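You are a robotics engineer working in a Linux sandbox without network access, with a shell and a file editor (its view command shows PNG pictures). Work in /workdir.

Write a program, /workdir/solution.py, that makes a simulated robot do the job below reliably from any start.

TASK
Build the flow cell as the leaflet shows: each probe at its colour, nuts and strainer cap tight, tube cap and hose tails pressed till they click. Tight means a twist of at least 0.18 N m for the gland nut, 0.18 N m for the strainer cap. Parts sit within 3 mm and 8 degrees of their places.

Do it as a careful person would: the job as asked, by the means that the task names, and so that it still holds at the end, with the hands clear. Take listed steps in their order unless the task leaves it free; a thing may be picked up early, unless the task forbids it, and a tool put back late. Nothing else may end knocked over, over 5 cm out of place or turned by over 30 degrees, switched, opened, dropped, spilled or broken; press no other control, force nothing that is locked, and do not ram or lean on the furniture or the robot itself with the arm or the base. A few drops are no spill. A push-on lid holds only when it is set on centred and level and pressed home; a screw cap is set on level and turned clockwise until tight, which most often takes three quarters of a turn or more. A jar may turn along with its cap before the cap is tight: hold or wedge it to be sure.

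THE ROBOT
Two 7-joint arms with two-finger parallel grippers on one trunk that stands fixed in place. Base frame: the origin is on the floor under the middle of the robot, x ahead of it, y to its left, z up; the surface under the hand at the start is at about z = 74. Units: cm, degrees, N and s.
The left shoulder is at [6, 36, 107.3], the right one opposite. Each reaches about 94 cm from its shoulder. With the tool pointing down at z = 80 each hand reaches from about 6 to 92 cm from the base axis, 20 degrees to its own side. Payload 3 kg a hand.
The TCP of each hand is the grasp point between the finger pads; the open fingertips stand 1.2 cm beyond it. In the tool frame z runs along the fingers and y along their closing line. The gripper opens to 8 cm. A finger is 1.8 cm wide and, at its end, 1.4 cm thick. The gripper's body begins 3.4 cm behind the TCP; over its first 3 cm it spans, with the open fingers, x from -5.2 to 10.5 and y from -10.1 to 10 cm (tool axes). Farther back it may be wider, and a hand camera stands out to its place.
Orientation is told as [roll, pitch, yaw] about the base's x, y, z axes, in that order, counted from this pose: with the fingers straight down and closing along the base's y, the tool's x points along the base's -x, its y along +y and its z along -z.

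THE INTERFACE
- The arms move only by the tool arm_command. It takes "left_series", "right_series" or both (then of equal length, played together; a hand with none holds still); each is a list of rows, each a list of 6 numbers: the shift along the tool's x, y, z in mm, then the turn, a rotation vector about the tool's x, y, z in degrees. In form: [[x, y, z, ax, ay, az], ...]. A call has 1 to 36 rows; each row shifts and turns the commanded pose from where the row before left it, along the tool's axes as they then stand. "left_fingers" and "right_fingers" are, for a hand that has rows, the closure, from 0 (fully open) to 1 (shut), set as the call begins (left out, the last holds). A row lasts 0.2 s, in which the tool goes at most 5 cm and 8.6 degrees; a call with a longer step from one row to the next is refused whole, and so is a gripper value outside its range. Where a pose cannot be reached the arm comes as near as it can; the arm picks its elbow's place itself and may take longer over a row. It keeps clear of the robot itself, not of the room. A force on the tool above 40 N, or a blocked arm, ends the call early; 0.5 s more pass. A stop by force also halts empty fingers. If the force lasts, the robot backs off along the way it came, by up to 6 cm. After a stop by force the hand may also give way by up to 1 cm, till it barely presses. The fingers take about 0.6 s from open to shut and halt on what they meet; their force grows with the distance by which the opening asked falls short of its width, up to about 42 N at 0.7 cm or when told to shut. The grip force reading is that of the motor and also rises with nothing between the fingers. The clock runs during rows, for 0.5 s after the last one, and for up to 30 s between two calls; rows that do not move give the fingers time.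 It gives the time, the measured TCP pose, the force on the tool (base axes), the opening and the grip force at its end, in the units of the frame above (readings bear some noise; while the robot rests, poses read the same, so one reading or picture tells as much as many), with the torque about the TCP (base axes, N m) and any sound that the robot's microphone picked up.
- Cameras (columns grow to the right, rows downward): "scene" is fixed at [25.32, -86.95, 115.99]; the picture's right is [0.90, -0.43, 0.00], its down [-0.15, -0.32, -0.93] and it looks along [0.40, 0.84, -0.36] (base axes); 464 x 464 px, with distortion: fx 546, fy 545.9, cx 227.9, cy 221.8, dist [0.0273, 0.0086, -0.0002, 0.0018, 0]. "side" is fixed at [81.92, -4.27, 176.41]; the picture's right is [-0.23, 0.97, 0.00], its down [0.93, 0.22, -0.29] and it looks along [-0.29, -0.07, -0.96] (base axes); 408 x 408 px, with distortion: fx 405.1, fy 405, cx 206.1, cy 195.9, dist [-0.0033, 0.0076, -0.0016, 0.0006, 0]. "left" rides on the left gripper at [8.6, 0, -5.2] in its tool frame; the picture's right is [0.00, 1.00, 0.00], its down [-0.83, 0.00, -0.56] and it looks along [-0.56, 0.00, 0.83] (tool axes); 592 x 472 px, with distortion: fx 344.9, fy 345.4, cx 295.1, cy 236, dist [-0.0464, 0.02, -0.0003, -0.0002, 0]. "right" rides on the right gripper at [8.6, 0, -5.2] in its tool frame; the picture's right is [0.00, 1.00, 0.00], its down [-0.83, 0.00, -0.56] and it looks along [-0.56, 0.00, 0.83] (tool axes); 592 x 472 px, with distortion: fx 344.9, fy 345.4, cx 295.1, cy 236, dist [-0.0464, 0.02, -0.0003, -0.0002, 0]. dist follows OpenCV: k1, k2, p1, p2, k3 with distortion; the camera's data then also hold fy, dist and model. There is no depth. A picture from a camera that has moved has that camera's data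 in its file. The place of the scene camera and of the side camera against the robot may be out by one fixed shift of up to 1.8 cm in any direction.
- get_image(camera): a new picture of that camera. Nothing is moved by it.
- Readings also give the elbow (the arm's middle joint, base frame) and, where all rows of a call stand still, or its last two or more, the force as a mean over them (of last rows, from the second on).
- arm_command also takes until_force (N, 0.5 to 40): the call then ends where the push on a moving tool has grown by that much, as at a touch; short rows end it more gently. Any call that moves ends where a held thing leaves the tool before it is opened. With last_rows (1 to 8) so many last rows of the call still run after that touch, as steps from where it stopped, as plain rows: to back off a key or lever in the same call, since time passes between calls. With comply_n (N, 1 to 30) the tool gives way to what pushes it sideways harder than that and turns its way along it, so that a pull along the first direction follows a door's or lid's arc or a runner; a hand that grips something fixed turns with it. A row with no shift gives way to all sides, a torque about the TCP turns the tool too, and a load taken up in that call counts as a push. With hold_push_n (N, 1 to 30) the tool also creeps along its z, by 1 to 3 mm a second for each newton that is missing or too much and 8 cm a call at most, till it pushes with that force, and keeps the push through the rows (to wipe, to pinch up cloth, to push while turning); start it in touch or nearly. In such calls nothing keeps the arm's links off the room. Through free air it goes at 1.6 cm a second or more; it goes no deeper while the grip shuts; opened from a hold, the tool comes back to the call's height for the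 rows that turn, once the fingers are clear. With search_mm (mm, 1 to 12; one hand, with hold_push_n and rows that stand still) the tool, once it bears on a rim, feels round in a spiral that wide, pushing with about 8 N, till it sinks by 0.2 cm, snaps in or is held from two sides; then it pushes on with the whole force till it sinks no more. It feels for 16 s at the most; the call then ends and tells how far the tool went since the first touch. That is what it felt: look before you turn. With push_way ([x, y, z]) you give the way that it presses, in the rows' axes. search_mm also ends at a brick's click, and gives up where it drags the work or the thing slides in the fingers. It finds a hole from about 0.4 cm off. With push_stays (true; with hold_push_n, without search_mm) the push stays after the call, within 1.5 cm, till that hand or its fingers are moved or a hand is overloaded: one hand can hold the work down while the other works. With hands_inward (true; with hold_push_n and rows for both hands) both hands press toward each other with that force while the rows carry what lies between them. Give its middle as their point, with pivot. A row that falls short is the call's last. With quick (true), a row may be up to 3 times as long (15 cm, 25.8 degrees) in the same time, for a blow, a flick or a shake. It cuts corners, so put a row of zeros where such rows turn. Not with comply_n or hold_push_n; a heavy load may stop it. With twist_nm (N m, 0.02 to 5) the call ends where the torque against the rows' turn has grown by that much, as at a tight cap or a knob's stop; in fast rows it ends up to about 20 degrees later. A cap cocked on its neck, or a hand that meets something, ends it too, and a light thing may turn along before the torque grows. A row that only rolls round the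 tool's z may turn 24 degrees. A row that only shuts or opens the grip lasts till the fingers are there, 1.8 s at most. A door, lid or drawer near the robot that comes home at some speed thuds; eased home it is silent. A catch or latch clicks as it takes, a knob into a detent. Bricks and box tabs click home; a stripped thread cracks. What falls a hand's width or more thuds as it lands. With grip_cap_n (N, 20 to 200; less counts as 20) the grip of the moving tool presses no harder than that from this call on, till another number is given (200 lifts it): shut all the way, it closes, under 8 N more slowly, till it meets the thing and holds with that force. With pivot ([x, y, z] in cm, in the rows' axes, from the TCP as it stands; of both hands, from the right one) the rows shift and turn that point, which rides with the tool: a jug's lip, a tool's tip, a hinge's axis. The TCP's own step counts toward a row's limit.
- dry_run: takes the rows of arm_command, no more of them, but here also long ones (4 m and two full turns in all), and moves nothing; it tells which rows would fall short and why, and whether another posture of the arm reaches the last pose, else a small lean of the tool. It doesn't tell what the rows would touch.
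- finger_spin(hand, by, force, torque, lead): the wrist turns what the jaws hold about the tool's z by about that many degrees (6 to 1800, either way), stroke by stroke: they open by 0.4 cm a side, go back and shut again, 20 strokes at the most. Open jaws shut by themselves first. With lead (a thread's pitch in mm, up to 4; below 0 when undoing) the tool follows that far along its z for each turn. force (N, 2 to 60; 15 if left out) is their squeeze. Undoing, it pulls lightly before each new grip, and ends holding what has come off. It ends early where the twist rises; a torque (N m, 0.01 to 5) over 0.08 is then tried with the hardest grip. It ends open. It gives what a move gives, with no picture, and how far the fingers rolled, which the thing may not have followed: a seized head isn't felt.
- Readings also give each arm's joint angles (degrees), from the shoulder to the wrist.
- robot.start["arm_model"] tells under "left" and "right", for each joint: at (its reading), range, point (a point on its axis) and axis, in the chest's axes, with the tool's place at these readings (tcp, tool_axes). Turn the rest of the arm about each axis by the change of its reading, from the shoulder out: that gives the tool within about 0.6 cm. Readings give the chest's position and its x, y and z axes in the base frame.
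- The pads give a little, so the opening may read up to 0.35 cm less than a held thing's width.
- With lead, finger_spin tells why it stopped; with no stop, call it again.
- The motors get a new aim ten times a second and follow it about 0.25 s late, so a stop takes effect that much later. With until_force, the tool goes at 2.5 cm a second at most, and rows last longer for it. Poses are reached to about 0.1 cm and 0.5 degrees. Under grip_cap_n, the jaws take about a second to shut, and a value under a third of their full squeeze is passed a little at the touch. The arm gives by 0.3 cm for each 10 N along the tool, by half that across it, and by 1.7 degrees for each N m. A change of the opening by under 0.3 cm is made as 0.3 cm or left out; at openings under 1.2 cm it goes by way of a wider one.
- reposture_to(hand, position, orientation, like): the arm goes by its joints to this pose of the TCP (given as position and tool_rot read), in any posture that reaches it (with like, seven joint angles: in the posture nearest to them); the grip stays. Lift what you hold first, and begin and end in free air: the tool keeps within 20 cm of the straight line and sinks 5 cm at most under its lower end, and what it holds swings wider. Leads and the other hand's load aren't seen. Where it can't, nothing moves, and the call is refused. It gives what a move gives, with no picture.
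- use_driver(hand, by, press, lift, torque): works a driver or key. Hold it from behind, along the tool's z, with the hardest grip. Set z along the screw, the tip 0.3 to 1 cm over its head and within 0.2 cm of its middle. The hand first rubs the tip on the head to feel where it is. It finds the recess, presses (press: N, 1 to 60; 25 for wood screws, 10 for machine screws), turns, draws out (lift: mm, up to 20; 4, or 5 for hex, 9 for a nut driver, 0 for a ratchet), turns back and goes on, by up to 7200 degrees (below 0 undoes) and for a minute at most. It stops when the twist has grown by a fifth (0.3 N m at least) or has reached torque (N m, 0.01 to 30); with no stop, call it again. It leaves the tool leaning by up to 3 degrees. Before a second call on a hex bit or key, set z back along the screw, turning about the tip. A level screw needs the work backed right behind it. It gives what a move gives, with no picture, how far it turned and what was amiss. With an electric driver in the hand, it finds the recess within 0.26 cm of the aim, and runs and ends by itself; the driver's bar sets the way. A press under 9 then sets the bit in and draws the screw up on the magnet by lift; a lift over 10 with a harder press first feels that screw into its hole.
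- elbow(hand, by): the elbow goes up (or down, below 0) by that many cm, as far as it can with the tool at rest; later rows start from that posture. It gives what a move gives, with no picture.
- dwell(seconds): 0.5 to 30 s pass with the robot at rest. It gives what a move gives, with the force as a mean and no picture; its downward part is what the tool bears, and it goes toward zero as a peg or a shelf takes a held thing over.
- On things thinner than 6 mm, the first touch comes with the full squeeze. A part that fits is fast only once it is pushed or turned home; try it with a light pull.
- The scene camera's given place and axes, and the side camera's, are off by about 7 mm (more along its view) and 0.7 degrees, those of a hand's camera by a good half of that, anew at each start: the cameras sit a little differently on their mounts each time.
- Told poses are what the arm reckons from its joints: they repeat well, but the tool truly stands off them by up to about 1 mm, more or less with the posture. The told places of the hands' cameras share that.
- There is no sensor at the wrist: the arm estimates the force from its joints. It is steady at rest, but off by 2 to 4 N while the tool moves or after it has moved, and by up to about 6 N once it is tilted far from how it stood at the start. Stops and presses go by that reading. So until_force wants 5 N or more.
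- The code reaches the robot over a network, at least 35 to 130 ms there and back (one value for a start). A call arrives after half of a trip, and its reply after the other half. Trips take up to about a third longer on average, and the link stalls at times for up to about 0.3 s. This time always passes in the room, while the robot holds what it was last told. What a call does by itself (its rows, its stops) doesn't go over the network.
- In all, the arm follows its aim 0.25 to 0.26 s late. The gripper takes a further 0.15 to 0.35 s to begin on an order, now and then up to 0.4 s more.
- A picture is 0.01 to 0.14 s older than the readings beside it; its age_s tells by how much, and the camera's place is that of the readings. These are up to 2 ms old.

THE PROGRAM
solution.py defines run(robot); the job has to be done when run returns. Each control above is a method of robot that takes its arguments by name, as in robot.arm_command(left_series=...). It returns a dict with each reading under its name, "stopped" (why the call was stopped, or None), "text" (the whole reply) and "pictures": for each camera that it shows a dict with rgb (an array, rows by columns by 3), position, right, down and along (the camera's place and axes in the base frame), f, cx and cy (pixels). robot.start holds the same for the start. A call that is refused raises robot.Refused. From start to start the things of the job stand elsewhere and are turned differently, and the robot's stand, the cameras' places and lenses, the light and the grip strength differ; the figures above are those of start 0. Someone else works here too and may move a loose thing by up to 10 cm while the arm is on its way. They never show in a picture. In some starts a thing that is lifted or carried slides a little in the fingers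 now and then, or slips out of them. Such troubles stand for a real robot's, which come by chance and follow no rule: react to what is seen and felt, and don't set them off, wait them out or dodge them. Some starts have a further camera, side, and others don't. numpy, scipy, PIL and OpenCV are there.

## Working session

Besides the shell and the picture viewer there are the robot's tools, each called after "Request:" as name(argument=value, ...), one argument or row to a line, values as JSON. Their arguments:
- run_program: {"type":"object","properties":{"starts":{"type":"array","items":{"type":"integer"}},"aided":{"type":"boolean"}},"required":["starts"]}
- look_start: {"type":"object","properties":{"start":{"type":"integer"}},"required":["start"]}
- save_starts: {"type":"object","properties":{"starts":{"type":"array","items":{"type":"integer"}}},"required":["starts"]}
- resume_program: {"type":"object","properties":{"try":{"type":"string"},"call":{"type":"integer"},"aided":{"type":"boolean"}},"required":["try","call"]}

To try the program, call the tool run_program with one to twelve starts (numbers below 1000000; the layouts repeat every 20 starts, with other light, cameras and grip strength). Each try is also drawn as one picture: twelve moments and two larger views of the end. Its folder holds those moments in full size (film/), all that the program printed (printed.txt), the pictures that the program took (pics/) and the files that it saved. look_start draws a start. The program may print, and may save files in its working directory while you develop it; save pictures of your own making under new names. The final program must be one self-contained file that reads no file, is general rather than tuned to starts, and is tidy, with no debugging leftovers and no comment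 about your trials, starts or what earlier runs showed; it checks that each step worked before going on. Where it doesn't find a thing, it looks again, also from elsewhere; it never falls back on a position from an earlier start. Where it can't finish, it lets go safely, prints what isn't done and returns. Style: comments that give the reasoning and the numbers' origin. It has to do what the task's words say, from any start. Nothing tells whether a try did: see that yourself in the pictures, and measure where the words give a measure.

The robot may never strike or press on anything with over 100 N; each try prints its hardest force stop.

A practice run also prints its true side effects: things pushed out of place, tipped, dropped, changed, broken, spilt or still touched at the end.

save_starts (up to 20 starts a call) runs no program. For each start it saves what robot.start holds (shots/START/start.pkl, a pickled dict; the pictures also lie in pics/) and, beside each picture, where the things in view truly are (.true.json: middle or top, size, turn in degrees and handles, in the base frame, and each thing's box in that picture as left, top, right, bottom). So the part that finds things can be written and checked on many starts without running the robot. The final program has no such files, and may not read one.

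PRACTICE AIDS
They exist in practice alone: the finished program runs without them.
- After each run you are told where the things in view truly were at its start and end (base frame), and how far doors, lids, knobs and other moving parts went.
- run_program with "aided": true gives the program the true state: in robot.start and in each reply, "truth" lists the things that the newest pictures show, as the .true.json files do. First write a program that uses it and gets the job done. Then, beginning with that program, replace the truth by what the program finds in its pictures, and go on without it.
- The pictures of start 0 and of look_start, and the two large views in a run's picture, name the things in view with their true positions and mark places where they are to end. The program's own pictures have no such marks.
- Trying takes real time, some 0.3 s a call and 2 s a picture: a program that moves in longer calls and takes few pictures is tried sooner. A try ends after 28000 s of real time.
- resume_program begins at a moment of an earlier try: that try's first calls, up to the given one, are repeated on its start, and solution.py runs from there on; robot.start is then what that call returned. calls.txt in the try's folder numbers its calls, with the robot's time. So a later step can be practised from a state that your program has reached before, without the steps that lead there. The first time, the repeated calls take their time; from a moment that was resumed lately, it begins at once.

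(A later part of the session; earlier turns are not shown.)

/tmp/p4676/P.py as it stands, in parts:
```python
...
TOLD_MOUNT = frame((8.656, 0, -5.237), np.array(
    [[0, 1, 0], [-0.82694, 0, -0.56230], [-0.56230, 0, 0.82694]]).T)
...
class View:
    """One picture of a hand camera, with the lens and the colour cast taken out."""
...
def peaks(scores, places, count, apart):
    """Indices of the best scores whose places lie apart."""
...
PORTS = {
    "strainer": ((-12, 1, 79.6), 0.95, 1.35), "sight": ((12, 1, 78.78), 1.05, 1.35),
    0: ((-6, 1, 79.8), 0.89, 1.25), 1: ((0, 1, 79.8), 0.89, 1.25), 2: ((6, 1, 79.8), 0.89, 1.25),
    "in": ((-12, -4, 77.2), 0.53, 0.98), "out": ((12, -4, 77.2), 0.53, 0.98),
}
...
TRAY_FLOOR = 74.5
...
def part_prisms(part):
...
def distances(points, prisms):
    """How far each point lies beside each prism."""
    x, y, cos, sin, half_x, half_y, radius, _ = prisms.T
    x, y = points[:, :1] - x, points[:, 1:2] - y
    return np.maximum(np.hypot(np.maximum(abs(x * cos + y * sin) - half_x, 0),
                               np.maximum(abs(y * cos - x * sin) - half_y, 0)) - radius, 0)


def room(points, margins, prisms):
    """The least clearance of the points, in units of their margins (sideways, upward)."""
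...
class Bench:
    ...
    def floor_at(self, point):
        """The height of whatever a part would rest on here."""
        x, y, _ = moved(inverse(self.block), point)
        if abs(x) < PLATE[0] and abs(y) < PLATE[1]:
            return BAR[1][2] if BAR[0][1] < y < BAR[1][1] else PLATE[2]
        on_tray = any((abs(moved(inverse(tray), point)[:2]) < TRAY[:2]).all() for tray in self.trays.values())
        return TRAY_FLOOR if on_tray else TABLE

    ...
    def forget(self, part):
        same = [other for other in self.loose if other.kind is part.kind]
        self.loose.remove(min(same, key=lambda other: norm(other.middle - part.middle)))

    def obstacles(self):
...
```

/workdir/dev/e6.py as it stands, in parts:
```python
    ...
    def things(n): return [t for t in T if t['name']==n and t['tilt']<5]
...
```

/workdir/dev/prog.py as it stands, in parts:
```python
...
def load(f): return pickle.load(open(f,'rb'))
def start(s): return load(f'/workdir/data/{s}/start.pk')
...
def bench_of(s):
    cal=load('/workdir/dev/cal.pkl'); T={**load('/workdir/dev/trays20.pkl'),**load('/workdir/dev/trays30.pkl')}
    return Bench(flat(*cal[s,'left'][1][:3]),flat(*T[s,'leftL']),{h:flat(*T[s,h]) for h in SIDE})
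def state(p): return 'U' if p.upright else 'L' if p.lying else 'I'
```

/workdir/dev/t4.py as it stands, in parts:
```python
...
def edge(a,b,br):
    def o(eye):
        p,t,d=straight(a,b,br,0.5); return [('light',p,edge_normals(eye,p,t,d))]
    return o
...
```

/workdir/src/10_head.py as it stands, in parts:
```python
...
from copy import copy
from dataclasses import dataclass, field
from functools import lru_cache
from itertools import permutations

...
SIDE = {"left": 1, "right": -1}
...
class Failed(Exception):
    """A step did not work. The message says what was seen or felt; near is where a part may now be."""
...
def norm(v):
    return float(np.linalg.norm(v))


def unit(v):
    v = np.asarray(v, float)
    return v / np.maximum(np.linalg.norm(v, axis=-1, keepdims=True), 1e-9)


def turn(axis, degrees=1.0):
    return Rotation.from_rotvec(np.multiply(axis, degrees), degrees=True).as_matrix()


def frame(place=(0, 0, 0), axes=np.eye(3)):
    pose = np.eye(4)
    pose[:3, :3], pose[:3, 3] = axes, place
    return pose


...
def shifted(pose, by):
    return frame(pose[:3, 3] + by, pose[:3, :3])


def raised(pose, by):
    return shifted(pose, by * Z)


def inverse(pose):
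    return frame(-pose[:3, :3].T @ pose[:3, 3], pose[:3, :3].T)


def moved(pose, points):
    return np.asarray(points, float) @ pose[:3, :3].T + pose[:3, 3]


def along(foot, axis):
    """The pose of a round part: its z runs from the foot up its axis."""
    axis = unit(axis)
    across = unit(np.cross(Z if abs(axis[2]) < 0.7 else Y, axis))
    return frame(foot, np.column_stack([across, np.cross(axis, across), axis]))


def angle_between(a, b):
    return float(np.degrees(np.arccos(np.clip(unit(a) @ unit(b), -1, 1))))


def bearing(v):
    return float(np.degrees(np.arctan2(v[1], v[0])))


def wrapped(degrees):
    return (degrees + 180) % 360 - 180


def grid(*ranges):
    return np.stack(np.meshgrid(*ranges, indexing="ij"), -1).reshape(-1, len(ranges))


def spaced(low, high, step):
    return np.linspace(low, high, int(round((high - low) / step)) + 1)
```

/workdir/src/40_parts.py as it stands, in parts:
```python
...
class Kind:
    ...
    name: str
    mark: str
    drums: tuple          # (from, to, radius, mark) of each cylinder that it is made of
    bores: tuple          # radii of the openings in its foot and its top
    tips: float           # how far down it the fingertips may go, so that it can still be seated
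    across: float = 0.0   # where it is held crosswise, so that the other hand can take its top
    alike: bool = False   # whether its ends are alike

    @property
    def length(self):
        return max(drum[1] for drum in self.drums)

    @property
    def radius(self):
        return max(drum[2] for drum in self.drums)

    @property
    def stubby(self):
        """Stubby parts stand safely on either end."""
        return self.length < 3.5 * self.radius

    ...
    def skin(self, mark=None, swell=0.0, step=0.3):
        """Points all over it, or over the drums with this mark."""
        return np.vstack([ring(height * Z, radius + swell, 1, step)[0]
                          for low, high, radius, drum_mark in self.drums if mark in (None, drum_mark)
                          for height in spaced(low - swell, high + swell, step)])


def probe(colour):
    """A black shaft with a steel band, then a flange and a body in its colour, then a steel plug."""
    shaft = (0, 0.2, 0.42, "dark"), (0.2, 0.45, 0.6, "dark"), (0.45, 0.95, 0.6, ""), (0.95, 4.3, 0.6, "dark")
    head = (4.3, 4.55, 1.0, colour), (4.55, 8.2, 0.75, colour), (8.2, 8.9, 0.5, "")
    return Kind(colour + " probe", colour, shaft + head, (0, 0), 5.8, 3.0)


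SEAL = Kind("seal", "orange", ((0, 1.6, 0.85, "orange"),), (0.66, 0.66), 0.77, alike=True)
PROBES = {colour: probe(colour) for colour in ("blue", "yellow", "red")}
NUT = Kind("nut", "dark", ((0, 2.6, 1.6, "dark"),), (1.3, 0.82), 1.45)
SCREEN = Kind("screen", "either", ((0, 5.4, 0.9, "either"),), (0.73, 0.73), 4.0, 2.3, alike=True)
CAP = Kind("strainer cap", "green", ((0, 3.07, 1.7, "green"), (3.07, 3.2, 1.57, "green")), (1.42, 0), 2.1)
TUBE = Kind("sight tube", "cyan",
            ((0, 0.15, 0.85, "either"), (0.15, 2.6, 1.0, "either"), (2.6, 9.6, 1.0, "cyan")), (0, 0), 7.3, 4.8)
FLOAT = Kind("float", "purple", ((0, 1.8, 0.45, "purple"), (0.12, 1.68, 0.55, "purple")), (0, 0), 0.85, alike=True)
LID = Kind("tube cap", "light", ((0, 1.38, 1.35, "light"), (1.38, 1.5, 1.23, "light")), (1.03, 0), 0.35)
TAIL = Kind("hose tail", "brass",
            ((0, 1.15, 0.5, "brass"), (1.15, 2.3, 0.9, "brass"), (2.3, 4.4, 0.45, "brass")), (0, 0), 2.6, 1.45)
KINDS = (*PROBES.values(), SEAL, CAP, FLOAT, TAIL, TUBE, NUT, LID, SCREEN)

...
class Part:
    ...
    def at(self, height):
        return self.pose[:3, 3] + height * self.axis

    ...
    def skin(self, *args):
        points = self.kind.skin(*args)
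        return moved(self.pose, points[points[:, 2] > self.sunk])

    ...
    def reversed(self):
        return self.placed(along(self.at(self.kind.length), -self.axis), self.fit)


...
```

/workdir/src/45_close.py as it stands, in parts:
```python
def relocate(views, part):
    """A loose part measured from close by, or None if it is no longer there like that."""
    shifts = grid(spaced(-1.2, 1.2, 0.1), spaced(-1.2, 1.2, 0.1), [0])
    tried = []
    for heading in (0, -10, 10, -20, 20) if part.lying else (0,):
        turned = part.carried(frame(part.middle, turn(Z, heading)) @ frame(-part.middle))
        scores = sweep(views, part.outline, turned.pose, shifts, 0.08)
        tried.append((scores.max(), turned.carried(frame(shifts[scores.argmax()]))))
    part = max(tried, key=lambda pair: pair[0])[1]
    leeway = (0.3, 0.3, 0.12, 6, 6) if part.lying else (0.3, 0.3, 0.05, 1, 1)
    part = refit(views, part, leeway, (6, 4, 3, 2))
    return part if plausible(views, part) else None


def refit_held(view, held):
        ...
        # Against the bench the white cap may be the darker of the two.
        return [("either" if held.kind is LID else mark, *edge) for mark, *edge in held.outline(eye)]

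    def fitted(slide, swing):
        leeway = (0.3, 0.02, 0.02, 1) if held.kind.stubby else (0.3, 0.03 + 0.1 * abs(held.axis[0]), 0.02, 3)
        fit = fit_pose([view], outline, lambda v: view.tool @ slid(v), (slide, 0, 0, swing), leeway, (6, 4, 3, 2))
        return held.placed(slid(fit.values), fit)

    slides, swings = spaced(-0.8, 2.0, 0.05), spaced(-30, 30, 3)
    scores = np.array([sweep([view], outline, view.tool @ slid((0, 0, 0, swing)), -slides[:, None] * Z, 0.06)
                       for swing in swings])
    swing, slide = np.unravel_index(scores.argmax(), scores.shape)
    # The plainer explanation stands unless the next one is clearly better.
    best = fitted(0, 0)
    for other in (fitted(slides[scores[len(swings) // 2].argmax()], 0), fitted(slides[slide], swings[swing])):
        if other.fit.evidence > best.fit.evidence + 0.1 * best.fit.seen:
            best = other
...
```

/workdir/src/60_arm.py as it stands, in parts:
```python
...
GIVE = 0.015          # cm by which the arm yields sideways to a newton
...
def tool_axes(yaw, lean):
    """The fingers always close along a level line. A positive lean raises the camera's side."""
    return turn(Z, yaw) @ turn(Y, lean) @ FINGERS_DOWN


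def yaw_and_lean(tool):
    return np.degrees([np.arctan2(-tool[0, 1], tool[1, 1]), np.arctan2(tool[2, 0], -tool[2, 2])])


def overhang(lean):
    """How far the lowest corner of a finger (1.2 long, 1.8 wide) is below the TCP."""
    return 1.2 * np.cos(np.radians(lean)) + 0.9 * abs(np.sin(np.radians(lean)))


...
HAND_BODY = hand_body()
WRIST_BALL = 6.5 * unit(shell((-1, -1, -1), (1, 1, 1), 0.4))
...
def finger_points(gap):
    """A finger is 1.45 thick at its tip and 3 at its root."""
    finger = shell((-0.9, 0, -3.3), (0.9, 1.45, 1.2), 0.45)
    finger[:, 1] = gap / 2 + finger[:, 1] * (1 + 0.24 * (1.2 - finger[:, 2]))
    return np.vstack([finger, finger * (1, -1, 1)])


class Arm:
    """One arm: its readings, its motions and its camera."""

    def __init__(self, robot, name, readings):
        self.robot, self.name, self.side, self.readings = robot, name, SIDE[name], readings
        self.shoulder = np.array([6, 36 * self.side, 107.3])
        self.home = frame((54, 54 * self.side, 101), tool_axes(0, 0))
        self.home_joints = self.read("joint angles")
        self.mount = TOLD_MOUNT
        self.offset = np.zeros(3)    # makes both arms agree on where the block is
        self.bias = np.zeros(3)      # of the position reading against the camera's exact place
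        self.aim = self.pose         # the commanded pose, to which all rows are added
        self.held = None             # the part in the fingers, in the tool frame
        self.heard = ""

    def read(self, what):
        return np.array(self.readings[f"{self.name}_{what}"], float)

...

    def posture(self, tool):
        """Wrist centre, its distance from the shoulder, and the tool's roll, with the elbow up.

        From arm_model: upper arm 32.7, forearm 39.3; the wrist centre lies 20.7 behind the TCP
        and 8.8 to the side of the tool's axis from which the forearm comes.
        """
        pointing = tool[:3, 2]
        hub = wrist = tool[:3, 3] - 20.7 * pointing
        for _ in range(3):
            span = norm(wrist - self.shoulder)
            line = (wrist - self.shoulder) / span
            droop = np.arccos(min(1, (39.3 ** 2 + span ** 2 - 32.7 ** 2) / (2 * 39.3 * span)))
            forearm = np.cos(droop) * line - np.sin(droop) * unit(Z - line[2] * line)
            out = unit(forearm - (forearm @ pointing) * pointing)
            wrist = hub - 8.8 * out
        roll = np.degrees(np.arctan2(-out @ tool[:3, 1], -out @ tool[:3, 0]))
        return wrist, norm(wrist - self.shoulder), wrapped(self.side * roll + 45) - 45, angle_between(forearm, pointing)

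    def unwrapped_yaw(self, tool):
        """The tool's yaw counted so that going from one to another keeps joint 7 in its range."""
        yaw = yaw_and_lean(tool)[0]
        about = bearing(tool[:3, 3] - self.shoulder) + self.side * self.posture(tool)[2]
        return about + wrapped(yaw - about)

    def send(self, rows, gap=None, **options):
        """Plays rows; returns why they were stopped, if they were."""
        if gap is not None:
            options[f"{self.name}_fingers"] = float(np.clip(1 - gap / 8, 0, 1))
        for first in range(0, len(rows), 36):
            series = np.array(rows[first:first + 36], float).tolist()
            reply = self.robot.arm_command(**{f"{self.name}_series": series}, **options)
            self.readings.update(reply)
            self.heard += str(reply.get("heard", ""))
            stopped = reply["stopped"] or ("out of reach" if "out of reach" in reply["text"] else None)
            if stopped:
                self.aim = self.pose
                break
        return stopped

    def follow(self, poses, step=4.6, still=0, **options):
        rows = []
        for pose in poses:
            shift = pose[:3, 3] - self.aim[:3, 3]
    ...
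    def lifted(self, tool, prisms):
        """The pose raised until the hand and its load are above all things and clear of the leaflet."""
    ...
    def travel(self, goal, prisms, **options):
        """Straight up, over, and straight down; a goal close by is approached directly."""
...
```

```bash
cd /workdir && python3 - <<'E'
def sub(f,a,b,n=1):
    s=open(f).read(); assert s.count(a)>=1,(f,a); open(f,'w').write(s.replace(a,b) if n==0 else s.replace(a,b,n))
sub('src/45_close.py','spaced(-30, 30, 3)','spaced(-30, 30, 10 if held.kind.stubby else 3)')
sub('src/45_close.py','leeway = (0.3, 0.3, 0.12, 6, 6) if part.lying','leeway = (0.3, 0.3, 0.12, 4, 4) if part.lying')
f='src/60_arm.py'
sub(f,'''        self.held = None             # the part in the fingers, in the tool frame
        self.heard = ""
''','''        self.held = None             # the part in the fingers, in the tool frame
        self.held_gap = 0.0
        self.heard = ""
''')
sub(f,'''        """Wrist centre, its distance from the shoulder, and the tool's roll, with the elbow up.
''','''        """With the elbow up: the wrist centre, its distance from the shoulder, its roll and its bend.
''')
sub(f,'''        return wrist, norm(wrist - self.shoulder), wrapped(self.side * roll + 45) - 45, angle_between(forearm, pointing)
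''','''        bend = angle_between(forearm, pointing) * np.sign(out[:2] @ line[:2])
        return wrist, norm(wrist - self.shoulder), wrapped(self.side * roll + 45) - 45, bend

    def strain(self, tool):
        """What a pose costs the arm; infinite if it, or the way down to it, is out of reach.

        The arm is straight at 72; joint 7 rolls from -209 to 119; a nearly straight wrist
        makes the joints whirl; and the other hand waits beyond y = 30.
        """
        cost = 0.0
        for pose in (tool, raised(tool, max(0, 95 - tool[2, 3]))):
            _, span, roll, bend = self.posture(pose)
            if span > 70.7 or bend < 14 or not -195 < roll < 105 or self.side * pose[1, 3] < -30:
                return np.inf
            cost += max(0, span - 66) / 8 + max(0, 30 - bend) / 24 + abs(roll + 20) / 400
        return cost + 0.5 * self.parked
''')
sub(f,'''    def posture(self''','''    @property
    def parked(self):
        return norm((self.aim - self.home)[:3, 3]) < 2

    def posture(self''')
sub(f,'''            if stopped:
                self.aim = self.pose
                break
        return stopped
''','''            if stopped:
                self.aim = self.pose
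                break
        if self.held and self.gap < self.held_gap - 0.45:
            name, self.held = self.held.kind.name, None
            raise Failed(f"the {name} slipped out of the {self.name} hand", near=self.aim[:3, 3])
        return stopped
''')
sub(f,'''        if stopped:
            raise Failed(f"the {self.name} hand was stopped on its way ({stopped})")
''','''        if stopped:
            self.follow([], still=2)     # time for emptied fingers to shut, so that a slip shows
            raise Failed(f"the {self.name} hand was stopped on its way ({stopped})", near=self.aim[:3, 3])
''')
open(f,'a').write('''    def park(self, prisms):
        if self.parked:
            return
        self.travel(self.home, prisms)
        # Leaning poses can leave the elbow far round; from there the reach would not be as reckoned.
        joints = self.read("joint angles")
        if abs(joints[0]) > 100 or abs(joints[2]) > 70:
            self.readings.update(self.robot.reposture_to(
                hand=self.name, position=self.home[:3, 3].tolist(), orientation=[0, 0, 0],
                like=self.home_joints.tolist()))
            self.aim = self.pose

    def look(self):
        """A picture. Its camera's place has no noise, so it also tells where the tool really is."""
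        picture = self.robot.get_image(camera=self.name)["pictures"][self.name]
        view = View(picture, self.mount, self.gap, self.offset)
        self.bias = self.bias + 0.3 * (self.pose - view.tool)[:3, 3]
        self.aim = view.tool
        return view

    def grip(self, held):
        """Shuts the fingers; the opening tells whether the part is between them."""
        width = contact(held)[0]
        self.follow([], still=1, gap=0, grip_cap_n=20 if held.kind in DELICATE else 200)
        if self.gap > width + 0.2:
            self.follow([], still=3)
        # The pads give by up to 0.35.
        if not width - 0.35 < self.gap < width + 0.2:
            message = f"the fingers shut to {self.gap:.1f} cm, but the {held.kind.name} is {width:.1f} wide"
            self.release(max(width, self.gap) + 0.7)
            raise Failed(message, near=self.aim[:3, 3])
        self.held, self.held_gap = held, self.gap

    def release(self, gap):
        self.held = None
        self.follow([], still=1, gap=gap)

    def lower(self, goal, step, force=8):
        """A guarded move; returns how far short of the goal a touch ended it."""
        self.follow([goal], step, until_force=force)
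        return norm((self.aim - goal)[:3, 3])

    def feel_in(self):
        """Lets a part that bears on a rim feel its way into the opening."""
        self.follow([], still=3, hold_push_n=10, search_mm=3, push_way=(-self.aim[2, :3]).tolist())
        self.aim = self.pose

    def press(self):
        """Pushes down, some 4 N more at each step, until it clicks or nears the 40 N limit.

        The arm bends outward under the load. That would jam the part, so each step also
        gives way to the sideways force.
        """
        unloaded = self.read("ft_force")
        for _ in range(16):
            force = self.read("ft_force") - unloaded
            if self.clicked or force[2] > 33:
                break
            if self.follow([shifted(self.aim, GIVE * force * (1, 1, 0) - 0.2 * Z)], still=1):
                break
        self.follow([self.pose], still=1)

    @property
    def clicked(self):
        return "snap" in self.heard or "click" in self.heard

    def roll(self, degrees, step=24, lead=0.0, **options):
        """Rolls the tool, clockwise if positive, and advances it by lead for each turn."""
        count = int(abs(degrees) / step) + 1
        advance = lead * degrees / 360
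        self.aim = self.aim @ frame(advance * Z, turn(Z, degrees))
        return self.send([[0, 0, 10 * advance / count, 0, 0, degrees / count]] * count, **options)


''')
sub(f,'''class Arm:''','''def contact(held):
    """The width of a held part between the pads, and the length along which they touch it."""
    heights = np.arange(0.025, held.kind.length, 0.05)
    x, _, z = (held.at(0) + heights[:, None] * held.axis).T
    heights = heights[(abs(x) < 0.9) & (z > -0.65) & (z < 1.2)]
    radii = np.array([max(radius for low, high, radius, _ in held.kind.drums if low <= height <= high)
                      for height in heights] + [0])
    return 2 * radii.max(), 0.05 * np.sum(radii[:-1] == radii.max())


def viewpoint(point, distance, yaw, lean):
    """The tool pose that has a point at this distance, a little above the picture's middle."""
    axes = tool_axes(yaw, lean)
    return frame(point - axes @ moved(TOLD_MOUNT, distance * unit((0, -0.1, 1))), axes)


class Arm:''')
sub('src/40_parts.py','''KINDS = (*PROBES''','''DELICATE = (SEAL, SCREEN, FLOAT)     # gripped with the least force
KINDS = (*PROBES''')
E
cat > src/70_plan.py <<'E'
# ---------------------------------------------------------------- planning

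@dataclass(eq=False)
class Seat:
    """Where a part belongs. The heights are those of its foot."""
    kind: Kind
    port: object
    entry: float              # it meets the opening
    let_go: float             # it rests by itself
    home: float               # it is tight or has clicked
    sunk: float = -1.0        # so much of it is then hidden
    mate: "Seat" = None       # the part that it goes on or into
    finish: str = ""
    visited: bool = False     # a part was lowered here, and nobody has looked since
    filled: bool = False
    done: bool = False
    part: Part = None

    def __str__(self):
        port = f"probe port {self.port + 1}" if isinstance(self.port, int) else f"the {self.port} port"
        return f"the {self.kind.name} at {port}"

    def place(self, bench, height):
        return np.append(moved(bench.block, PORTS[self.port][0])[:2], height)

    def expected(self, bench):
        return Part(self.kind, frame(self.place(bench, self.home)), sunk=self.sunk)


def leaflet_steps(colours):
    """The seats in the leaflet's order; colours are those of the three probe ports' labels."""
    seals = [Seat(SEAL, port, 79.8, 79.1, 79.1, 0.75) for port in range(3)]
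    probes = [Seat(PROBES[colours[seal.port]], seal.port, 80.7, 76.45, 76.45, 4.25, seal) for seal in seals]
    probes.sort(key=lambda seat: KINDS.index(seat.kind))
    # A nut is let go 0.3 above its thread: any lower, and the palm would meet the probe.
    nuts = [Seat(NUT, probe.port, 85.35, 79.6, 78.9, mate=probe, finish="turn") for probe in probes]
    screen = Seat(SCREEN, "strainer", 79.6, 75.8, 75.8, 3.85)
    tube = Seat(TUBE, "sight", 78.78, 75.8, 75.8, 3.05)
    return [*seals, *probes, *nuts,
            screen, Seat(CAP, "strainer", 81.2, 78.93, 78.45, mate=screen, finish="turn"),
            tube, Seat(FLOAT, "sight", 85.4, 84.75, 78.4, mate=tube),
            Seat(LID, "sight", 85.4, 84.7, 84.45, mate=tube, finish="click"),
            *(Seat(TAIL, port, 77.2, 76.15, 76.0, 1.2, finish="click") for port in ("in", "out"))]


@dataclass
class Move:
    """A pose in which a hand takes a part or lets it go; the cost includes what has to follow."""
    cost: float = np.inf
    arm: Arm = None
    tool: np.ndarray = None
    gap: float = 0.0          # how wide the fingers stand open there
    held: Part = None
    part: Part = None


# A plain grasp in free space costs about 1; each further step makes a mishap likelier.
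HANDOVER, PUT_STANDING, PUT_LYING, PUT_INVERTED = 7, 7, 20, 30
YAWS = tuple(range(-180, 180, 15))
LEANS = (0, -12, 12, -24, 24)
# Low over the bench the camera (at -27) or the box opposite it (at 48) comes down to the fingertips.
LOW_LEANS = (-27, 48)
MEETING = np.array([56, 0, 99])     # where the hands meet; their cameras then clear the cell


def cheapest(*moves):
    return min(moves, key=lambda move: move.cost, default=Move())


def crowding(clearance):
    return clearance ** -2 if clearance > 0.35 else np.inf


def best_pose(arm, tools, width, prisms, bound=np.inf, asides=(0,)):
    """The cheapest of these poses for fingers that open round something of this width."""
    best = Move(bound)
    for cost, tool in sorted(((arm.strain(tool), tool) for tool in tools), key=lambda pair: pair[0]):
        if cost + 0.5 >= best.cost:
            break
        body = np.vstack([moved(tool, HAND_BODY), arm.posture(tool)[0] + WRIST_BALL])
        cost += crowding(room(body, (0.9, 0.35), prisms))
        # Something tall between the camera and the fingers spoils the pictures.
        sight = np.linspace(moved(tool, 1.2 * Z), moved(tool, TOLD_MOUNT[:3, 3]), 10)[3:] + 1.5 * Z
        cost += 1.5 * max(0, 1 - room(sight, (0.8, 0.8), prisms))
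        for aside, spare in [(aside, 1.2) for aside in asides] + [(0, 0.7)]:
            if cost + 0.25 < best.cost:
                pose, gap = tool @ frame(aside * Y), round(width + spare, 1) if width else 0.0
                total = cost + crowding(room(moved(pose, finger_points(gap)), (0.3, 0.03), prisms))
                best = cheapest(best, Move(total, arm, pose, gap))
    return best if best.arm else Move()


def hold(kind, angle, height, depth):
    """A part in the tool frame that is upright when the hand leans by this angle.

    At this height on it, its axis crosses the tool's, depth beyond the TCP.
    """
    axis = turn(Y, -angle) @ -Z
    return Part(kind, along(depth * Z - height * axis, axis))


def top_hold(kind, angle, tips):
    """A hold from above, with the fingers' lowest corner at this height on the part."""
    return hold(kind, angle, tips + overhang(angle) - 0.5 * np.cos(np.radians(angle)), 0.5)


def hold_angle(held):
    return float(np.degrees(np.arctan2(held.axis[0], -held.axis[2])))


def hold_cost(held):
    touched = contact(held)[1]
    return 0.3 / touched ** 2 if touched > 0.34 else np.inf


def both_ways(part):
    return (part, part.reversed()) if part.kind.alike else (part,)


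def carrying(held, height, point, yaw, lean):
    """The tool pose that brings this height on a held part to a point."""
    axes = tool_axes(yaw, lean)
    return frame(point - axes @ held.at(height), axes)


def grasps(part, floor):
    """The ways of taking a part: (cost, hold, yaws, lean). A lift keeps the tips off low things."""
    kind = part.kind
    for lift in (0, 0.35, 0.7):
        if part.upright:
            for lean in LEANS:
                yield 2 * lift + abs(lean) / 20, top_hold(kind, lean, kind.tips + lift), YAWS, lean
        elif not part.lying:
            for lean in (0, -24, 24, LOW_LEANS[1]):
                yield 2 * lift, top_hold(kind, lean, 0.6 * kind.length + lift).reversed(), YAWS, lean
        else:
            # A stubby part taken aslant can be stood up again; any other is taken crosswise.
            ways = [(-90, kind.length - 1.7)] if kind.stubby else []
            ways += grid((-42, -52, 63, -90, 90), kind.length / 2 + spaced(0, 0.7, 0.35)).tolist() \
                if kind.stubby else grid((-90, -110, -66, 90, 70, 115), (kind.across, 1, kind.length - 1)).tolist()
            tilt = angle_between(part.axis, Z)
            for angle, height in ways:
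                lean, centre = angle - np.sign(angle) * tilt, part.at(height)[2]
                tips = max(floor + 0.15, centre - 0.9) + lift
                held = hold(kind, angle, height, (tips + overhang(lean) - centre) / np.cos(np.radians(lean)))
                cost = 2 * lift + abs(lean) / 40 + (not kind.stubby and height != kind.across)
                yield cost, held, [bearing(part.axis) + 180 * (angle > 0)], lean


def rests(held):
    """The ways of putting a held part down: (cost, lean, its tilt when it has come to rest).

    It may be let go tilted by 0.6 of the angle at which it would tip over the other way.
    """
    kind = held.kind
    tipping = np.degrees(np.arctan2(kind.drums[0][2], kind.length / 2))
    inverted = PUT_STANDING if kind.alike else PUT_INVERTED if kind.stubby else np.inf
    for tilt, cost in ((0, PUT_STANDING), (90, PUT_LYING), (-90, PUT_LYING), (180, inverted)):
        exact = wrapped(hold_angle(held) - tilt)
        lean = float(np.clip(exact, *LOW_LEANS))
        limit = min(30, 0.6 * (90 - tipping if tilt % 180 else tipping))
        lowest = (held.skin() @ tool_axes(0, lean)[2]).min()
        if cost < np.inf and abs(exact - lean) <= limit and lowest < -overhang(lean) - 0.08:
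            yield cost + 2 * abs(exact - lean) / limit, lean, tilt


def meeting_pose(arm, spread):
    """The hands meet in a V of this angle, cameras outside; under 87 degrees they would touch."""
    return frame(MEETING, tool_axes(-90 * arm.side, -spread / 2))


class Planner:
    """Finds the next move for a seat's part, among the things as they are known now."""

    def __init__(self, arms, bench, seat):
        self.arms, self.bench, self.seat, self.prisms = arms, bench, seat, bench.obstacles()
        self.onward_costs = {}

    def seating(self, arm, held, yaws=YAWS):
        """Into its seat; a part that is held too low is let go some way short of it."""
        seat, best = self.seat, Move()
        held = min(both_ways(held), key=lambda part: abs(hold_angle(part)))
        lean = hold_angle(held)
        for short in (0, 0.2, 0.4, 0.6) if abs(lean) < 32 else ():
            cost = 6 * short + abs(lean) / 20
            foot = seat.place(self.bench, seat.let_go + short * (seat.entry - seat.let_go))
            if cost + 0.5 < best.cost:
                tools = [carrying(held, 0, foot, yaw, lean) for yaw in yaws]
                move = best_pose(arm, tools, contact(held)[0], self.prisms, best.cost - cost)
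                best = cheapest(best, replace(move, cost=move.cost + cost, held=held))
        return best

    def taking(self, giver, held):
        """Over to the other hand, which takes the part by its top, clear of the giver's fingers."""
        taker, = (arm for arm in self.arms if arm is not giver)
        best = Move()
        for part, angle in product(both_ways(held), LEANS):
            spread = (-hold_angle(part) - angle) % 360
            if not 87 <= spread <= 185:
                continue
            giving, taking = meeting_pose(giver, spread), meeting_pose(taker, spread)
            for lift in spaced(0, 1, 0.125):
                new = top_hold(held.kind, angle, held.kind.tips + lift)
                tool = carrying(new, 0, moved(giving, part.at(0)), *yaw_and_lean(taking))
                fingers = moved(inverse(tool) @ giving, finger_points(2.0))
                if fingers[abs(fingers[:, 0]) < 1.3, 2].min(initial=9) > 1.2 + 0.3:
                    cost = HANDOVER + hold_cost(new)
                    if cost + 1 < best.cost:
                        cost += self.seating(taker, new).cost
                        best = cheapest(best, Move(cost, taker, tool, contact(new)[0] + 1.4, new, part))
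                    break
        return best

    def onward_cost(self, arm, held):
        """The cost of going on from this hold, by whichever way."""
        key = arm, held.pose[:3, 2:].round(1).tobytes()
        if key not in self.onward_costs:
            cost = min([self.seating(arm, held).cost] + [rest[0] + 4 for rest in rests(held)])
            self.onward_costs[key] = min(cost, self.taking(arm, held).cost) if cost > HANDOVER else cost
        return self.onward_costs[key]

    def fetching(self, parts, arms, yaws=None):
        """The best grasp of any of these parts."""
        best = Move()
        for part in (way for part in parts for way in (both_ways(part) if part.lying else [part])):
            prisms = np.vstack([self.prisms, np.float32(part_prisms(part))])
            ways = sorted(grasps(part, self.bench.floor_at(part.middle)), key=lambda way: way[0])
            for (cost, held, free_yaws, lean), arm in product(ways, arms):
                cost += hold_cost(held)
                if cost + 1.5 >= best.cost:
                    continue
                height = (0.5 * Z - held.at(0)) @ held.axis
                tools = [carrying(held, height, part.at(height), yaw, lean)
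                         for yaw in (yaws if yaws and not part.lying else free_yaws)]
                move = best_pose(arm, tools, contact(held)[0], prisms, best.cost - cost - 1, (0, -0.35, 0.35))
                if move.arm:
                    cost += move.cost + self.onward_cost(arm, held)
                    best = cheapest(best, replace(move, cost=cost, held=held, part=part))
        return best

    def free_spots(self, count):
        """Places on the table or in a tray that are far from everything, and from each other."""
        spots = grid(spaced(48, 72, 3), spaced(-45, 45, 3), [0])
        spots[:, 2] = [self.bench.floor_at(spot) for spot in spots]
        apart = np.where(self.prisms[:, -1] > spots[:, 2:] + 0.05, distances(spots, self.prisms), 10).min(1)
        scores = np.where((apart > 4) & (spots[:, 2] <= TRAY_FLOOR), np.minimum(apart, 10), -np.inf)
        return spots[peaks(scores - abs(spots[:, 1]) / 15, spots, count, 14)]

    def setting_down(self, arm, held):
        """Onto the bench, so that the next grasp of it is a good one."""
        kind, best = held.kind, Move()
        for (_, lean, tilt), spot in product(sorted(rests(held)), self.free_spots(5)):
            lowest = ((held.skin() - held.middle) @ tool_axes(0, lean)[2]).min()
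            for yaws in np.split(np.array(YAWS), 4 if tilt % 180 else 1):
                tools = [carrying(held, kind.length / 2, spot - lowest * Z, yaw, lean) for yaw in yaws]
                move = best_pose(arm, tools, contact(held)[0], self.prisms, best.cost - 2)
                if move.arm:
                    axis = turn(Z, yaw_and_lean(move.tool)[0]) @ turn(Y, -tilt) @ Z
                    axis = Z if kind.alike and tilt == 180 else axis
                    middle = spot + (kind.radius if tilt % 180 else kind.length / 2) * Z
                    part = Part(kind, along(middle - kind.length / 2 * axis, axis))
                    ahead = min(self.fetching([part], self.arms).cost, 2 * PUT_INVERTED)
                    best = cheapest(best, replace(move, cost=move.cost + ahead, held=held, part=part))
        return best

    def turning(self, height):
        """The arm and the range of yaws for the longest free stroke round the seat's axis."""
        place, best = self.seat.place(self.bench, height), (0, None, 0, 0)
        for arm in self.arms:
            tools = sorted((frame(place, tool_axes(yaw, 0)) for yaw in range(-180, 180, 10)), key=arm.unwrapped_yaw)
            costs = [best_pose(arm, [tool], 2 * self.seat.kind.radius - 0.1, self.prisms).cost for tool in tools]
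            for free, run in groupby(range(len(tools)), key=lambda k: costs[k] < 9):
                run = list(run)
                low, high = arm.unwrapped_yaw(tools[run[0]]), arm.unwrapped_yaw(tools[run[-1]])
                worth = (high - low) / (4 + np.mean([costs[k] for k in run])) if free else 0
                best = max(best, (worth, arm, low, high), key=lambda entry: entry[0])
        return best[1:]

    def pressing(self):
        """Shut fingertips on top of the seat's part; a leaning hand touches with their lower edge."""
        top = self.seat.place(self.bench, self.seat.part.at(self.seat.kind.length)[2] + 0.1)
        best = Move()
        for arm, lean in product(self.arms, LEANS):
            touch = np.array([-0.9 * np.sign(lean), 0, 1.2])
            tools = [frame(top - tool_axes(yaw, lean) @ touch, tool_axes(yaw, lean)) for yaw in YAWS]
            move = best_pose(arm, tools, 0, self.prisms, best.cost - abs(lean) / 8)
            best = cheapest(best, replace(move, cost=move.cost + abs(lean) / 8))
        return best

    def viewpoints(self, point, distance, count, leans):
        """An arm, and poses from which its camera sees a point from different sides."""
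        def outlook(arm):
            tools = [viewpoint(point, distance, yaw, lean) for yaw in YAWS for lean in leans]
            costs = np.array([arm.strain(arm.lifted(tool, self.prisms)) for tool in tools])
            sides = np.array([tool[:3, 1] for tool in tools])
            picked = peaks(-costs, sides, count, 1.2)     # a chord of 1.2 is some 75 degrees
            return sum(costs[picked]) + 10 * (count - len(picked)), arm, [tools[k] for k in picked]

        _, arm, tools = min(map(outlook, self.arms), key=lambda entry: entry[0])
        return arm, [arm.lifted(tool, self.prisms) for tool in sorted(tools, key=arm.unwrapped_yaw)]


E
sed -i 's/^from dataclasses import dataclass, field$/from dataclasses import dataclass, field, replace/; s/^from itertools import permutations$/from itertools import groupby, permutations, product/' src/10_head.py
cat > dev/t18.py <<'E'
"""planner walk-through on the 20 layouts, no robot"""
from prog import *
PP={**load('dev/parts20.pkl'),**load('dev/parts30.pkl')}; K={k.name:k for k in KINDS}
def desc(m): y,l=yaw_and_lean(m.tool); return f'{m.arm.name[0]}{y:.0f}/{l:.0f}'
for s in range(int(sys.argv[1]),int(sys.argv[2])):
    B=bench_of(s); B.loose=[Part(K[n],p) for n,p in PP[s]]; R=dict(start(s)); arms=[Arm(None,h,R) for h in SIDE]; t0=time.time(); out=[]; worst=0
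    for seat in leaflet_steps(['blue','yellow','red']):
        line=seat.kind.name.split()[-1]+':'; arm=None
        for it in range(6):
            t=time.time(); pl=Planner(arms,B,seat); m=pl.fetching([p for p in B.loose if p.kind is seat.kind],arms); worst=max(worst,time.time()-t)
            if not m.arm: line+='NOGRASP'; break
            line+=f'{state(m.part)}({m.cost:.1f}){desc(m)}'; B.forget(m.part); pl=Planner(arms,B,seat); arm,held=m.arm,m.held
            for a in arms: a.aim=m.tool if a is arm else a.home
            mv=pl.seating(arm,held)
            if mv.cost>HANDOVER:
                tk=pl.taking(arm,held)
                if tk.cost<mv.cost: line+=f'>HO{hold_angle(tk.held):.0f}'; arm,held=tk.arm,tk.held; mv=pl.seating(arm,held)
            if mv.arm: line+=f'>({mv.cost:.1f}){desc(mv)}'; break
            t=time.time(); mv=pl.setting_down(arm,held); worst=max(worst,time.time()-t)
            if not mv.arm: line+='NODOWN'; break
            line+=f'>down{mv.tool[:2,3].round()} '; B.loose.append(mv.part)
        seat.part=seat.expected(B); B.fitted.append(seat.part); pl=Planner(arms,B,seat)
        if seat.finish=='turn': a,lo,hi=pl.turning(82.15); line+=f' turn {a.name[0] if a else "NONE"}{hi-lo:.0f}'
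        if seat.finish=='click': m2=pl.pressing(); line+=f' press '+(f'({m2.cost:.1f}){desc(m2)}' if m2.arm else 'NONE')
        if m.cost>4.5 or seat.finish or 'NO' in line: out.append(line)
    print(s-20,f'{time.time()-t0:.0f}s/{worst:.0f}',' | '.join(out),flush=True)
E
cat dev/two.sh; time dev/two.sh dev/t18.py
```

```text
#!/bin/bash
export OMP_NUM_THREADS=1 OPENBLAS_NUM_THREADS=1
python3 $1 20 30 "${@:2}" > /tmp/a.txt 2>&1 & python3 $1 30 40 "${@:2}" > /tmp/b.txt 2>&1; wait; cat /tmp/a.txt /tmp/b.txt
0 3s/1 seal:U(4.8)l-0/0>(0.3)l-60/0 | nut:U(3.4)l-75/-12>(1.9)l-30/-12 turn r290 | nut:U(2.5)l-30/0>(1.9)l-60/0 turn l290 | nut:U(2.2)l-30/0>(1.6)l-60/0 turn l290 | cap:U(1.1)r-0/0>(0.3)r30/0 turn r230 | cap:U(1.1)r60/0>(0.2)r45/0 press (0.2)r45/0 | tail:L(16.0)r111/-21>HO-24>(3.1)l-60/-24 press (0.3)r30/0 | tail:L(16.8)r-86/29>HO-24>(3.3)l-90/-24 press (1.1)r120/0
1 4s/1 seal:L(10.8)l-39/0>HO0>(0.9)r60/0 | nut:U(2.1)l-30/0>(1.5)l-60/0 turn l290 | nut:U(2.1)l-15/0>(1.5)l-45/0 turn l290 | nut:U(2.1)l-30/0>(1.5)l-45/0 turn l290 | cap:U(1.2)r15/0>(0.2)r45/0 turn r290 | cap:U(3.0)r30/-12>(1.1)r45/-12 press (0.8)l-45/0 | tail:L(11.0)r171/-5>HO0>(1.5)l-30/0 press (0.6)r60/0 | tail:L(12.7)r42/-4>HO0>(2.3)l15/0 press (1.5)l15/0
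2 3s/1 nut:U(2.1)l-30/0>(1.5)l-60/0 turn l290 | nut:U(2.1)l-45/0>(1.5)l-60/0 turn l290 | nut:U(2.1)l-30/0>(1.5)l-60/0 turn l290 | cap:U(1.1)r15/0>(0.3)r30/0 turn r290 | cap:U(0.9)r15/0>(0.2)r60/0 press (0.2)r60/0 | tail:L(9.9)r-173/-2>HO0>(1.3)l-105/0 press (0.3)r45/0 | tail:L(15.7)r150/-1>HO-24>(3.4)l-105/-24 press (1.1)r105/0
3 3s/1 seal:U(6.3)l15/-24>(1.5)l-45/-24 | nut:U(2.1)l-30/0>(1.5)l-45/0 turn l290 | nut:U(2.7)l-45/0>(1.1)l-60/0 turn r290 | nut:U(3.5)l-45/-12>(2.1)l-45/-12 turn r290 | cap:U(2.1)r75/0>(0.9)r60/0 turn l290 | cap:U(1.1)r-15/0>(0.2)r30/0 press (0.2)r30/0 | tail:L(9.3)r164/-1>HO0>(0.9)l-45/0 press (0.5)r75/0 | tail:L(13.1)r70/20>HO-24>(3.6)l-0/-24 press (1.9)r-150/0
4 2s/0 seal:NOGRASP | seal:NOGRASP | nut:U(2.1)l-30/0>(1.5)l-45/0 turn l290 | nut:U(2.1)l-45/0>(1.5)l-60/0 turn l290 | nut:U(2.8)l-30/0>(1.3)l-60/0 turn r290 | cap:U(1.0)r15/0>(0.3)r60/0 turn r290 | cap:U(0.9)r15/0>(0.3)r30/0 press (0.3)r30/0 | tail:L(14.4)r151/-20>HO0>(0.9)l-45/0 press (0.4)r75/0 | tail:NOGRASP press (1.9)r-150/0
5 3s/1 seal:U(5.0)l15/12>(0.9)l-60/12 | nut:U(2.3)l-30/0>(1.6)l-60/0 turn l290 | nut:U(2.3)l-30/0>(1.6)l-60/0 turn l290 | nut:U(2.4)l-15/0>(1.6)l-60/0 turn l290 | cap:U(1.2)r-0/0>(0.3)r60/0 turn r290 | cap:U(0.9)r15/0>(0.3)r60/0 press (0.3)r60/0 | tail:L(9.9)r170/-17>HO0>(0.8)l-75/0 press (0.3)r45/0 | tail:L(19.7)l-63/-2>HO0>(3.3)r-30/0 press (1.0)l-30/0
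6 3s/1 nut:U(2.1)l-30/0>(1.5)l-45/0 turn l290 | nut:U(2.1)l-15/0>(1.5)l-45/0 turn l290 | nut:U(2.5)l-30/0>(1.9)l-45/0 turn l290 | cap:U(4.8)l-45/-24>(1.6)l-60/-24 turn l290 | cap:U(1.1)r15/0>(0.2)r45/0 press (0.2)r45/0 | tail:U(2.3)r30/0>(1.8)r-0/0 press (0.8)l-45/0 | tail:L(11.1)r137/-17>HO12>(2.4)l-150/12 press (2.0)r-150/0
7 4s/2 nut:U(2.1)l-15/0>(1.5)l-45/0 turn l290 | nut:U(2.1)l-30/0>(1.5)l-45/0 turn l290 | nut:U(2.1)l-30/0>(1.5)l-45/0 turn l290 | cap:U(3.3)r75/0>(1.0)r30/0 turn r290 | cap:U(1.1)r-0/0>(0.3)r60/0 press (0.3)r60/0 | tail:U(3.0)r90/-12>(1.5)r60/-12 press (0.9)l-15/0 | tail:L(10.2)l-106/-1>HO0>(2.3)r105/0 press (1.6)r105/0
8 2s/1 nut:U(2.3)l-45/0>(1.7)l-60/0 turn l290 | nut:U(2.3)l-30/0>(1.7)l-60/0 turn l290 | nut:U(2.3)l-30/0>(1.7)l-60/0 turn l290 | cap:U(1.2)r-0/0>(0.3)r45/0 turn r290 | cap:U(0.9)r15/0>(0.2)r45/0 press (0.2)r45/0 | tail:L(10.7)r59/-7>HO0>(0.8)l-60/0 press (0.3)r60/0 | tail:L(15.8)r99/19>HO-24>(3.0)l-0/-24 press (1.5)r150/0
9 2s/0 nut:U(2.2)l-15/0>(1.6)l-60/0 turn l290 | nut:U(2.4)l-60/0>(1.6)l-45/0 turn l290 | nut:U(2.3)l-15/0>(1.6)l-45/0 turn l290 | cap:U(2.3)l-60/0>(0.4)l-90/0 turn l290 | cap:U(2.6)r60/-12>(1.1)r60/-12 press (0.8)l-30/0 | tail:L(14.8)r76/27>HO-24>(2.7)l150/-24 press (0.3)r60/0 | tail:L(15.3)r116/26>HO-24>(3.1)l-165/-24 press (1.4)l-15/0
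10 9s/6 nut:U(2.2)l-15/0>(1.6)l-45/0 turn l290 | nut:U(2.1)l-15/0>(1.5)l-45/0 turn l290 | nut:U(2.2)l-30/0>(1.5)l-45/0 turn l290 | cap:U(1.1)r75/0>(0.3)r60/0 turn r290 | cap:U(3.2)r90/-12>(1.4)r45/-12 press (0.8)l-45/0 | tail:U(0.9)r45/0>(0.4)r75/0 press (0.3)r60/0 | tail:L(10.8)r-155/-19>HO12>(1.8)l-30/12 press (2.0)l-45/0
11 1s/0 nut:U(2.1)l-45/0>(1.5)l-60/0 turn l290 | nut:U(2.1)l-30/0>(1.5)l-60/0 turn l290 | nut:U(2.2)l-30/0>(1.5)l-60/0 turn l290 | cap:U(1.4)r75/0>(0.2)r60/0 turn r290 | cap:U(1.1)r60/0>(0.2)r45/0 press (0.2)r45/0 | tail:L(11.3)r17/1>HO0>(0.9)l-45/0 press (0.3)r60/0 | tail:NOGRASP press (2.4)r-180/0
12 2s/0 seal:U(5.6)l-165/-24>(1.5)l-45/-24 | nut:U(2.1)l-45/0>(1.5)l-45/0 turn l290 | nut:U(2.7)l15/0>(1.8)l-60/0 turn l290 | nut:U(3.2)l-75/-12>(1.6)l-60/-12 turn r290 | cap:U(1.3)r30/0>(0.5)r60/0 turn r290 | cap:U(0.9)r15/0>(0.2)r30/0 press (0.2)r30/0 | tail:L(10.6)r39/-0>HO0>(0.9)l-45/0 press (0.4)r75/0 | tail:NOGRASP press (2.3)r15/-12
13 7s/4 nut:U(2.1)l-15/0>(1.5)l-30/0 turn l290 | nut:U(2.1)l-15/0>(1.5)l-45/0 turn l290 | nut:U(2.1)l-0/0>(1.5)l-45/0 turn l290 | screen:U(8.9)r45/0>HO0>(1.0)l-45/0 | cap:U(3.2)l-75/0>(0.3)l-45/0 turn l290 | cap:U(1.4)r30/0>(0.7)r45/0 press (0.8)l-45/0 | tail:L(12.8)r85/25>HO-24>(2.4)l-60/-24 press (0.8)l-30/0 | tail:L(29.4)l-143/40>down[49. 14.] L(10.6)r120/-20>HO12>(2.0)l-135/12 press (1.9)r-150/0
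14 4s/1 nut:U(2.2)l-30/0>(1.6)l-45/0 turn l290 | nut:U(2.2)l-45/0>(1.6)l-60/0 turn l290 | nut:U(2.2)l-30/0>(1.6)l-60/0 turn l290 | cap:U(1.0)r15/0>(0.3)r45/0 turn r290 | cap:U(0.9)r15/0>(0.2)r45/0 press (0.2)r45/0 | tail:L(9.8)l8/-20>HO0>(1.1)r120/0 press (0.2)l-45/0 | tail:L(11.5)r165/-24>HO12>(2.4)l-180/12 press (1.5)r165/0
15 3s/1 nut:U(2.1)l-30/0>(1.5)l-45/0 turn l290 | nut:U(2.1)l-30/0>(1.5)l-45/0 turn l290 | nut:U(2.5)l-15/0>(1.9)l-45/0 turn l290 | cap:U(2.4)r-0/0>(0.5)r15/0 turn r290 | cap:U(1.9)r-30/0>(0.9)r45/0 press (0.9)r45/0 | tail:U(0.7)r30/0>(0.2)r60/0 press (0.2)r60/0 | tail:L(17.3)l-79/-19>HO12>(2.2)r-75/12 press (2.6)r60/-12
16 5s/2 nut:U(2.1)l-30/0>(1.5)l-45/0 turn l290 | nut:U(2.1)l-15/0>(1.5)l-45/0 turn l290 | nut:U(2.3)l-30/0>(1.6)l-60/0 turn l290 | cap:U(3.4)r120/0>(0.9)r45/0 turn l290 | cap:U(1.1)r75/0>(0.2)r60/0 press (0.2)r60/0 | tail:L(29.1)r-24/22>down[ 60. -26.] L(8.9)r75/-0>HO0>(1.0)l-90/0 press (1.1)l-75/0 | tail:NOGRASP press (1.3)r120/0
17 10s/5 nut:U(2.1)l-45/0>(1.5)l-60/0 turn l290 | nut:U(2.1)l-30/0>(1.5)l-60/0 turn l290 | nut:U(2.1)l-30/0>(1.5)l-45/0 turn l290 | cap:U(2.4)r-15/0>(0.4)r45/0 turn r290 | cap:U(1.3)r90/0>(0.2)r45/0 press (0.2)r45/0 | tail:L(11.6)r-174/5>HO0>(0.9)l-90/0 press (0.3)r60/0 | tail:L(28.6)r-37/10>down[ 65. -16.] L(10.9)r45/-0>HO0>(3.1)l-60/0 press (1.4)r-60/0
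18 2s/1 nut:U(2.2)l-45/0>(1.6)l-45/0 turn l290 | nut:U(2.9)l-45/-12>(1.4)l-60/-12 turn r290 | nut:U(3.7)l-45/-12>(2.2)l-60/-12 turn r290 | cap:U(1.5)r15/0>(0.8)r45/0 turn r290 | cap:U(0.9)r15/0>(0.2)r30/0 press (0.2)r30/0 | tail:L(10.1)r-170/-25>HO0>(0.9)l-45/0 press (0.4)r75/0 | tail:L(13.9)r112/-7>HO-24>(3.5)l-15/-24 press (2.0)r-150/0
19 7s/4 seal:L(10.8)r75/4>HO0>(0.8)l-60/0 | nut:U(2.1)l-30/0>(1.5)l-45/0 turn l290 | nut:U(2.1)l-15/0>(1.5)l-45/0 turn l290 | nut:U(2.1)l-30/0>(1.5)l-60/0 turn l290 | cap:U(3.6)r45/-12>(1.6)r45/-12 turn l290 | cap:U(1.2)r75/0>(0.2)r45/0 press (0.2)r45/0 | tail:L(14.3)r127/-17>HO0>(0.9)l-45/0 press (0.8)l-45/0 | tail:L(25.7)r44/25>down[48.  1.] L(11.1)l-90/-0>HO-24>(3.2)r-30/-24 press (1.6)l-165/0
real	0m50.749s
user	1m18.047s
sys	0m1.684s
```

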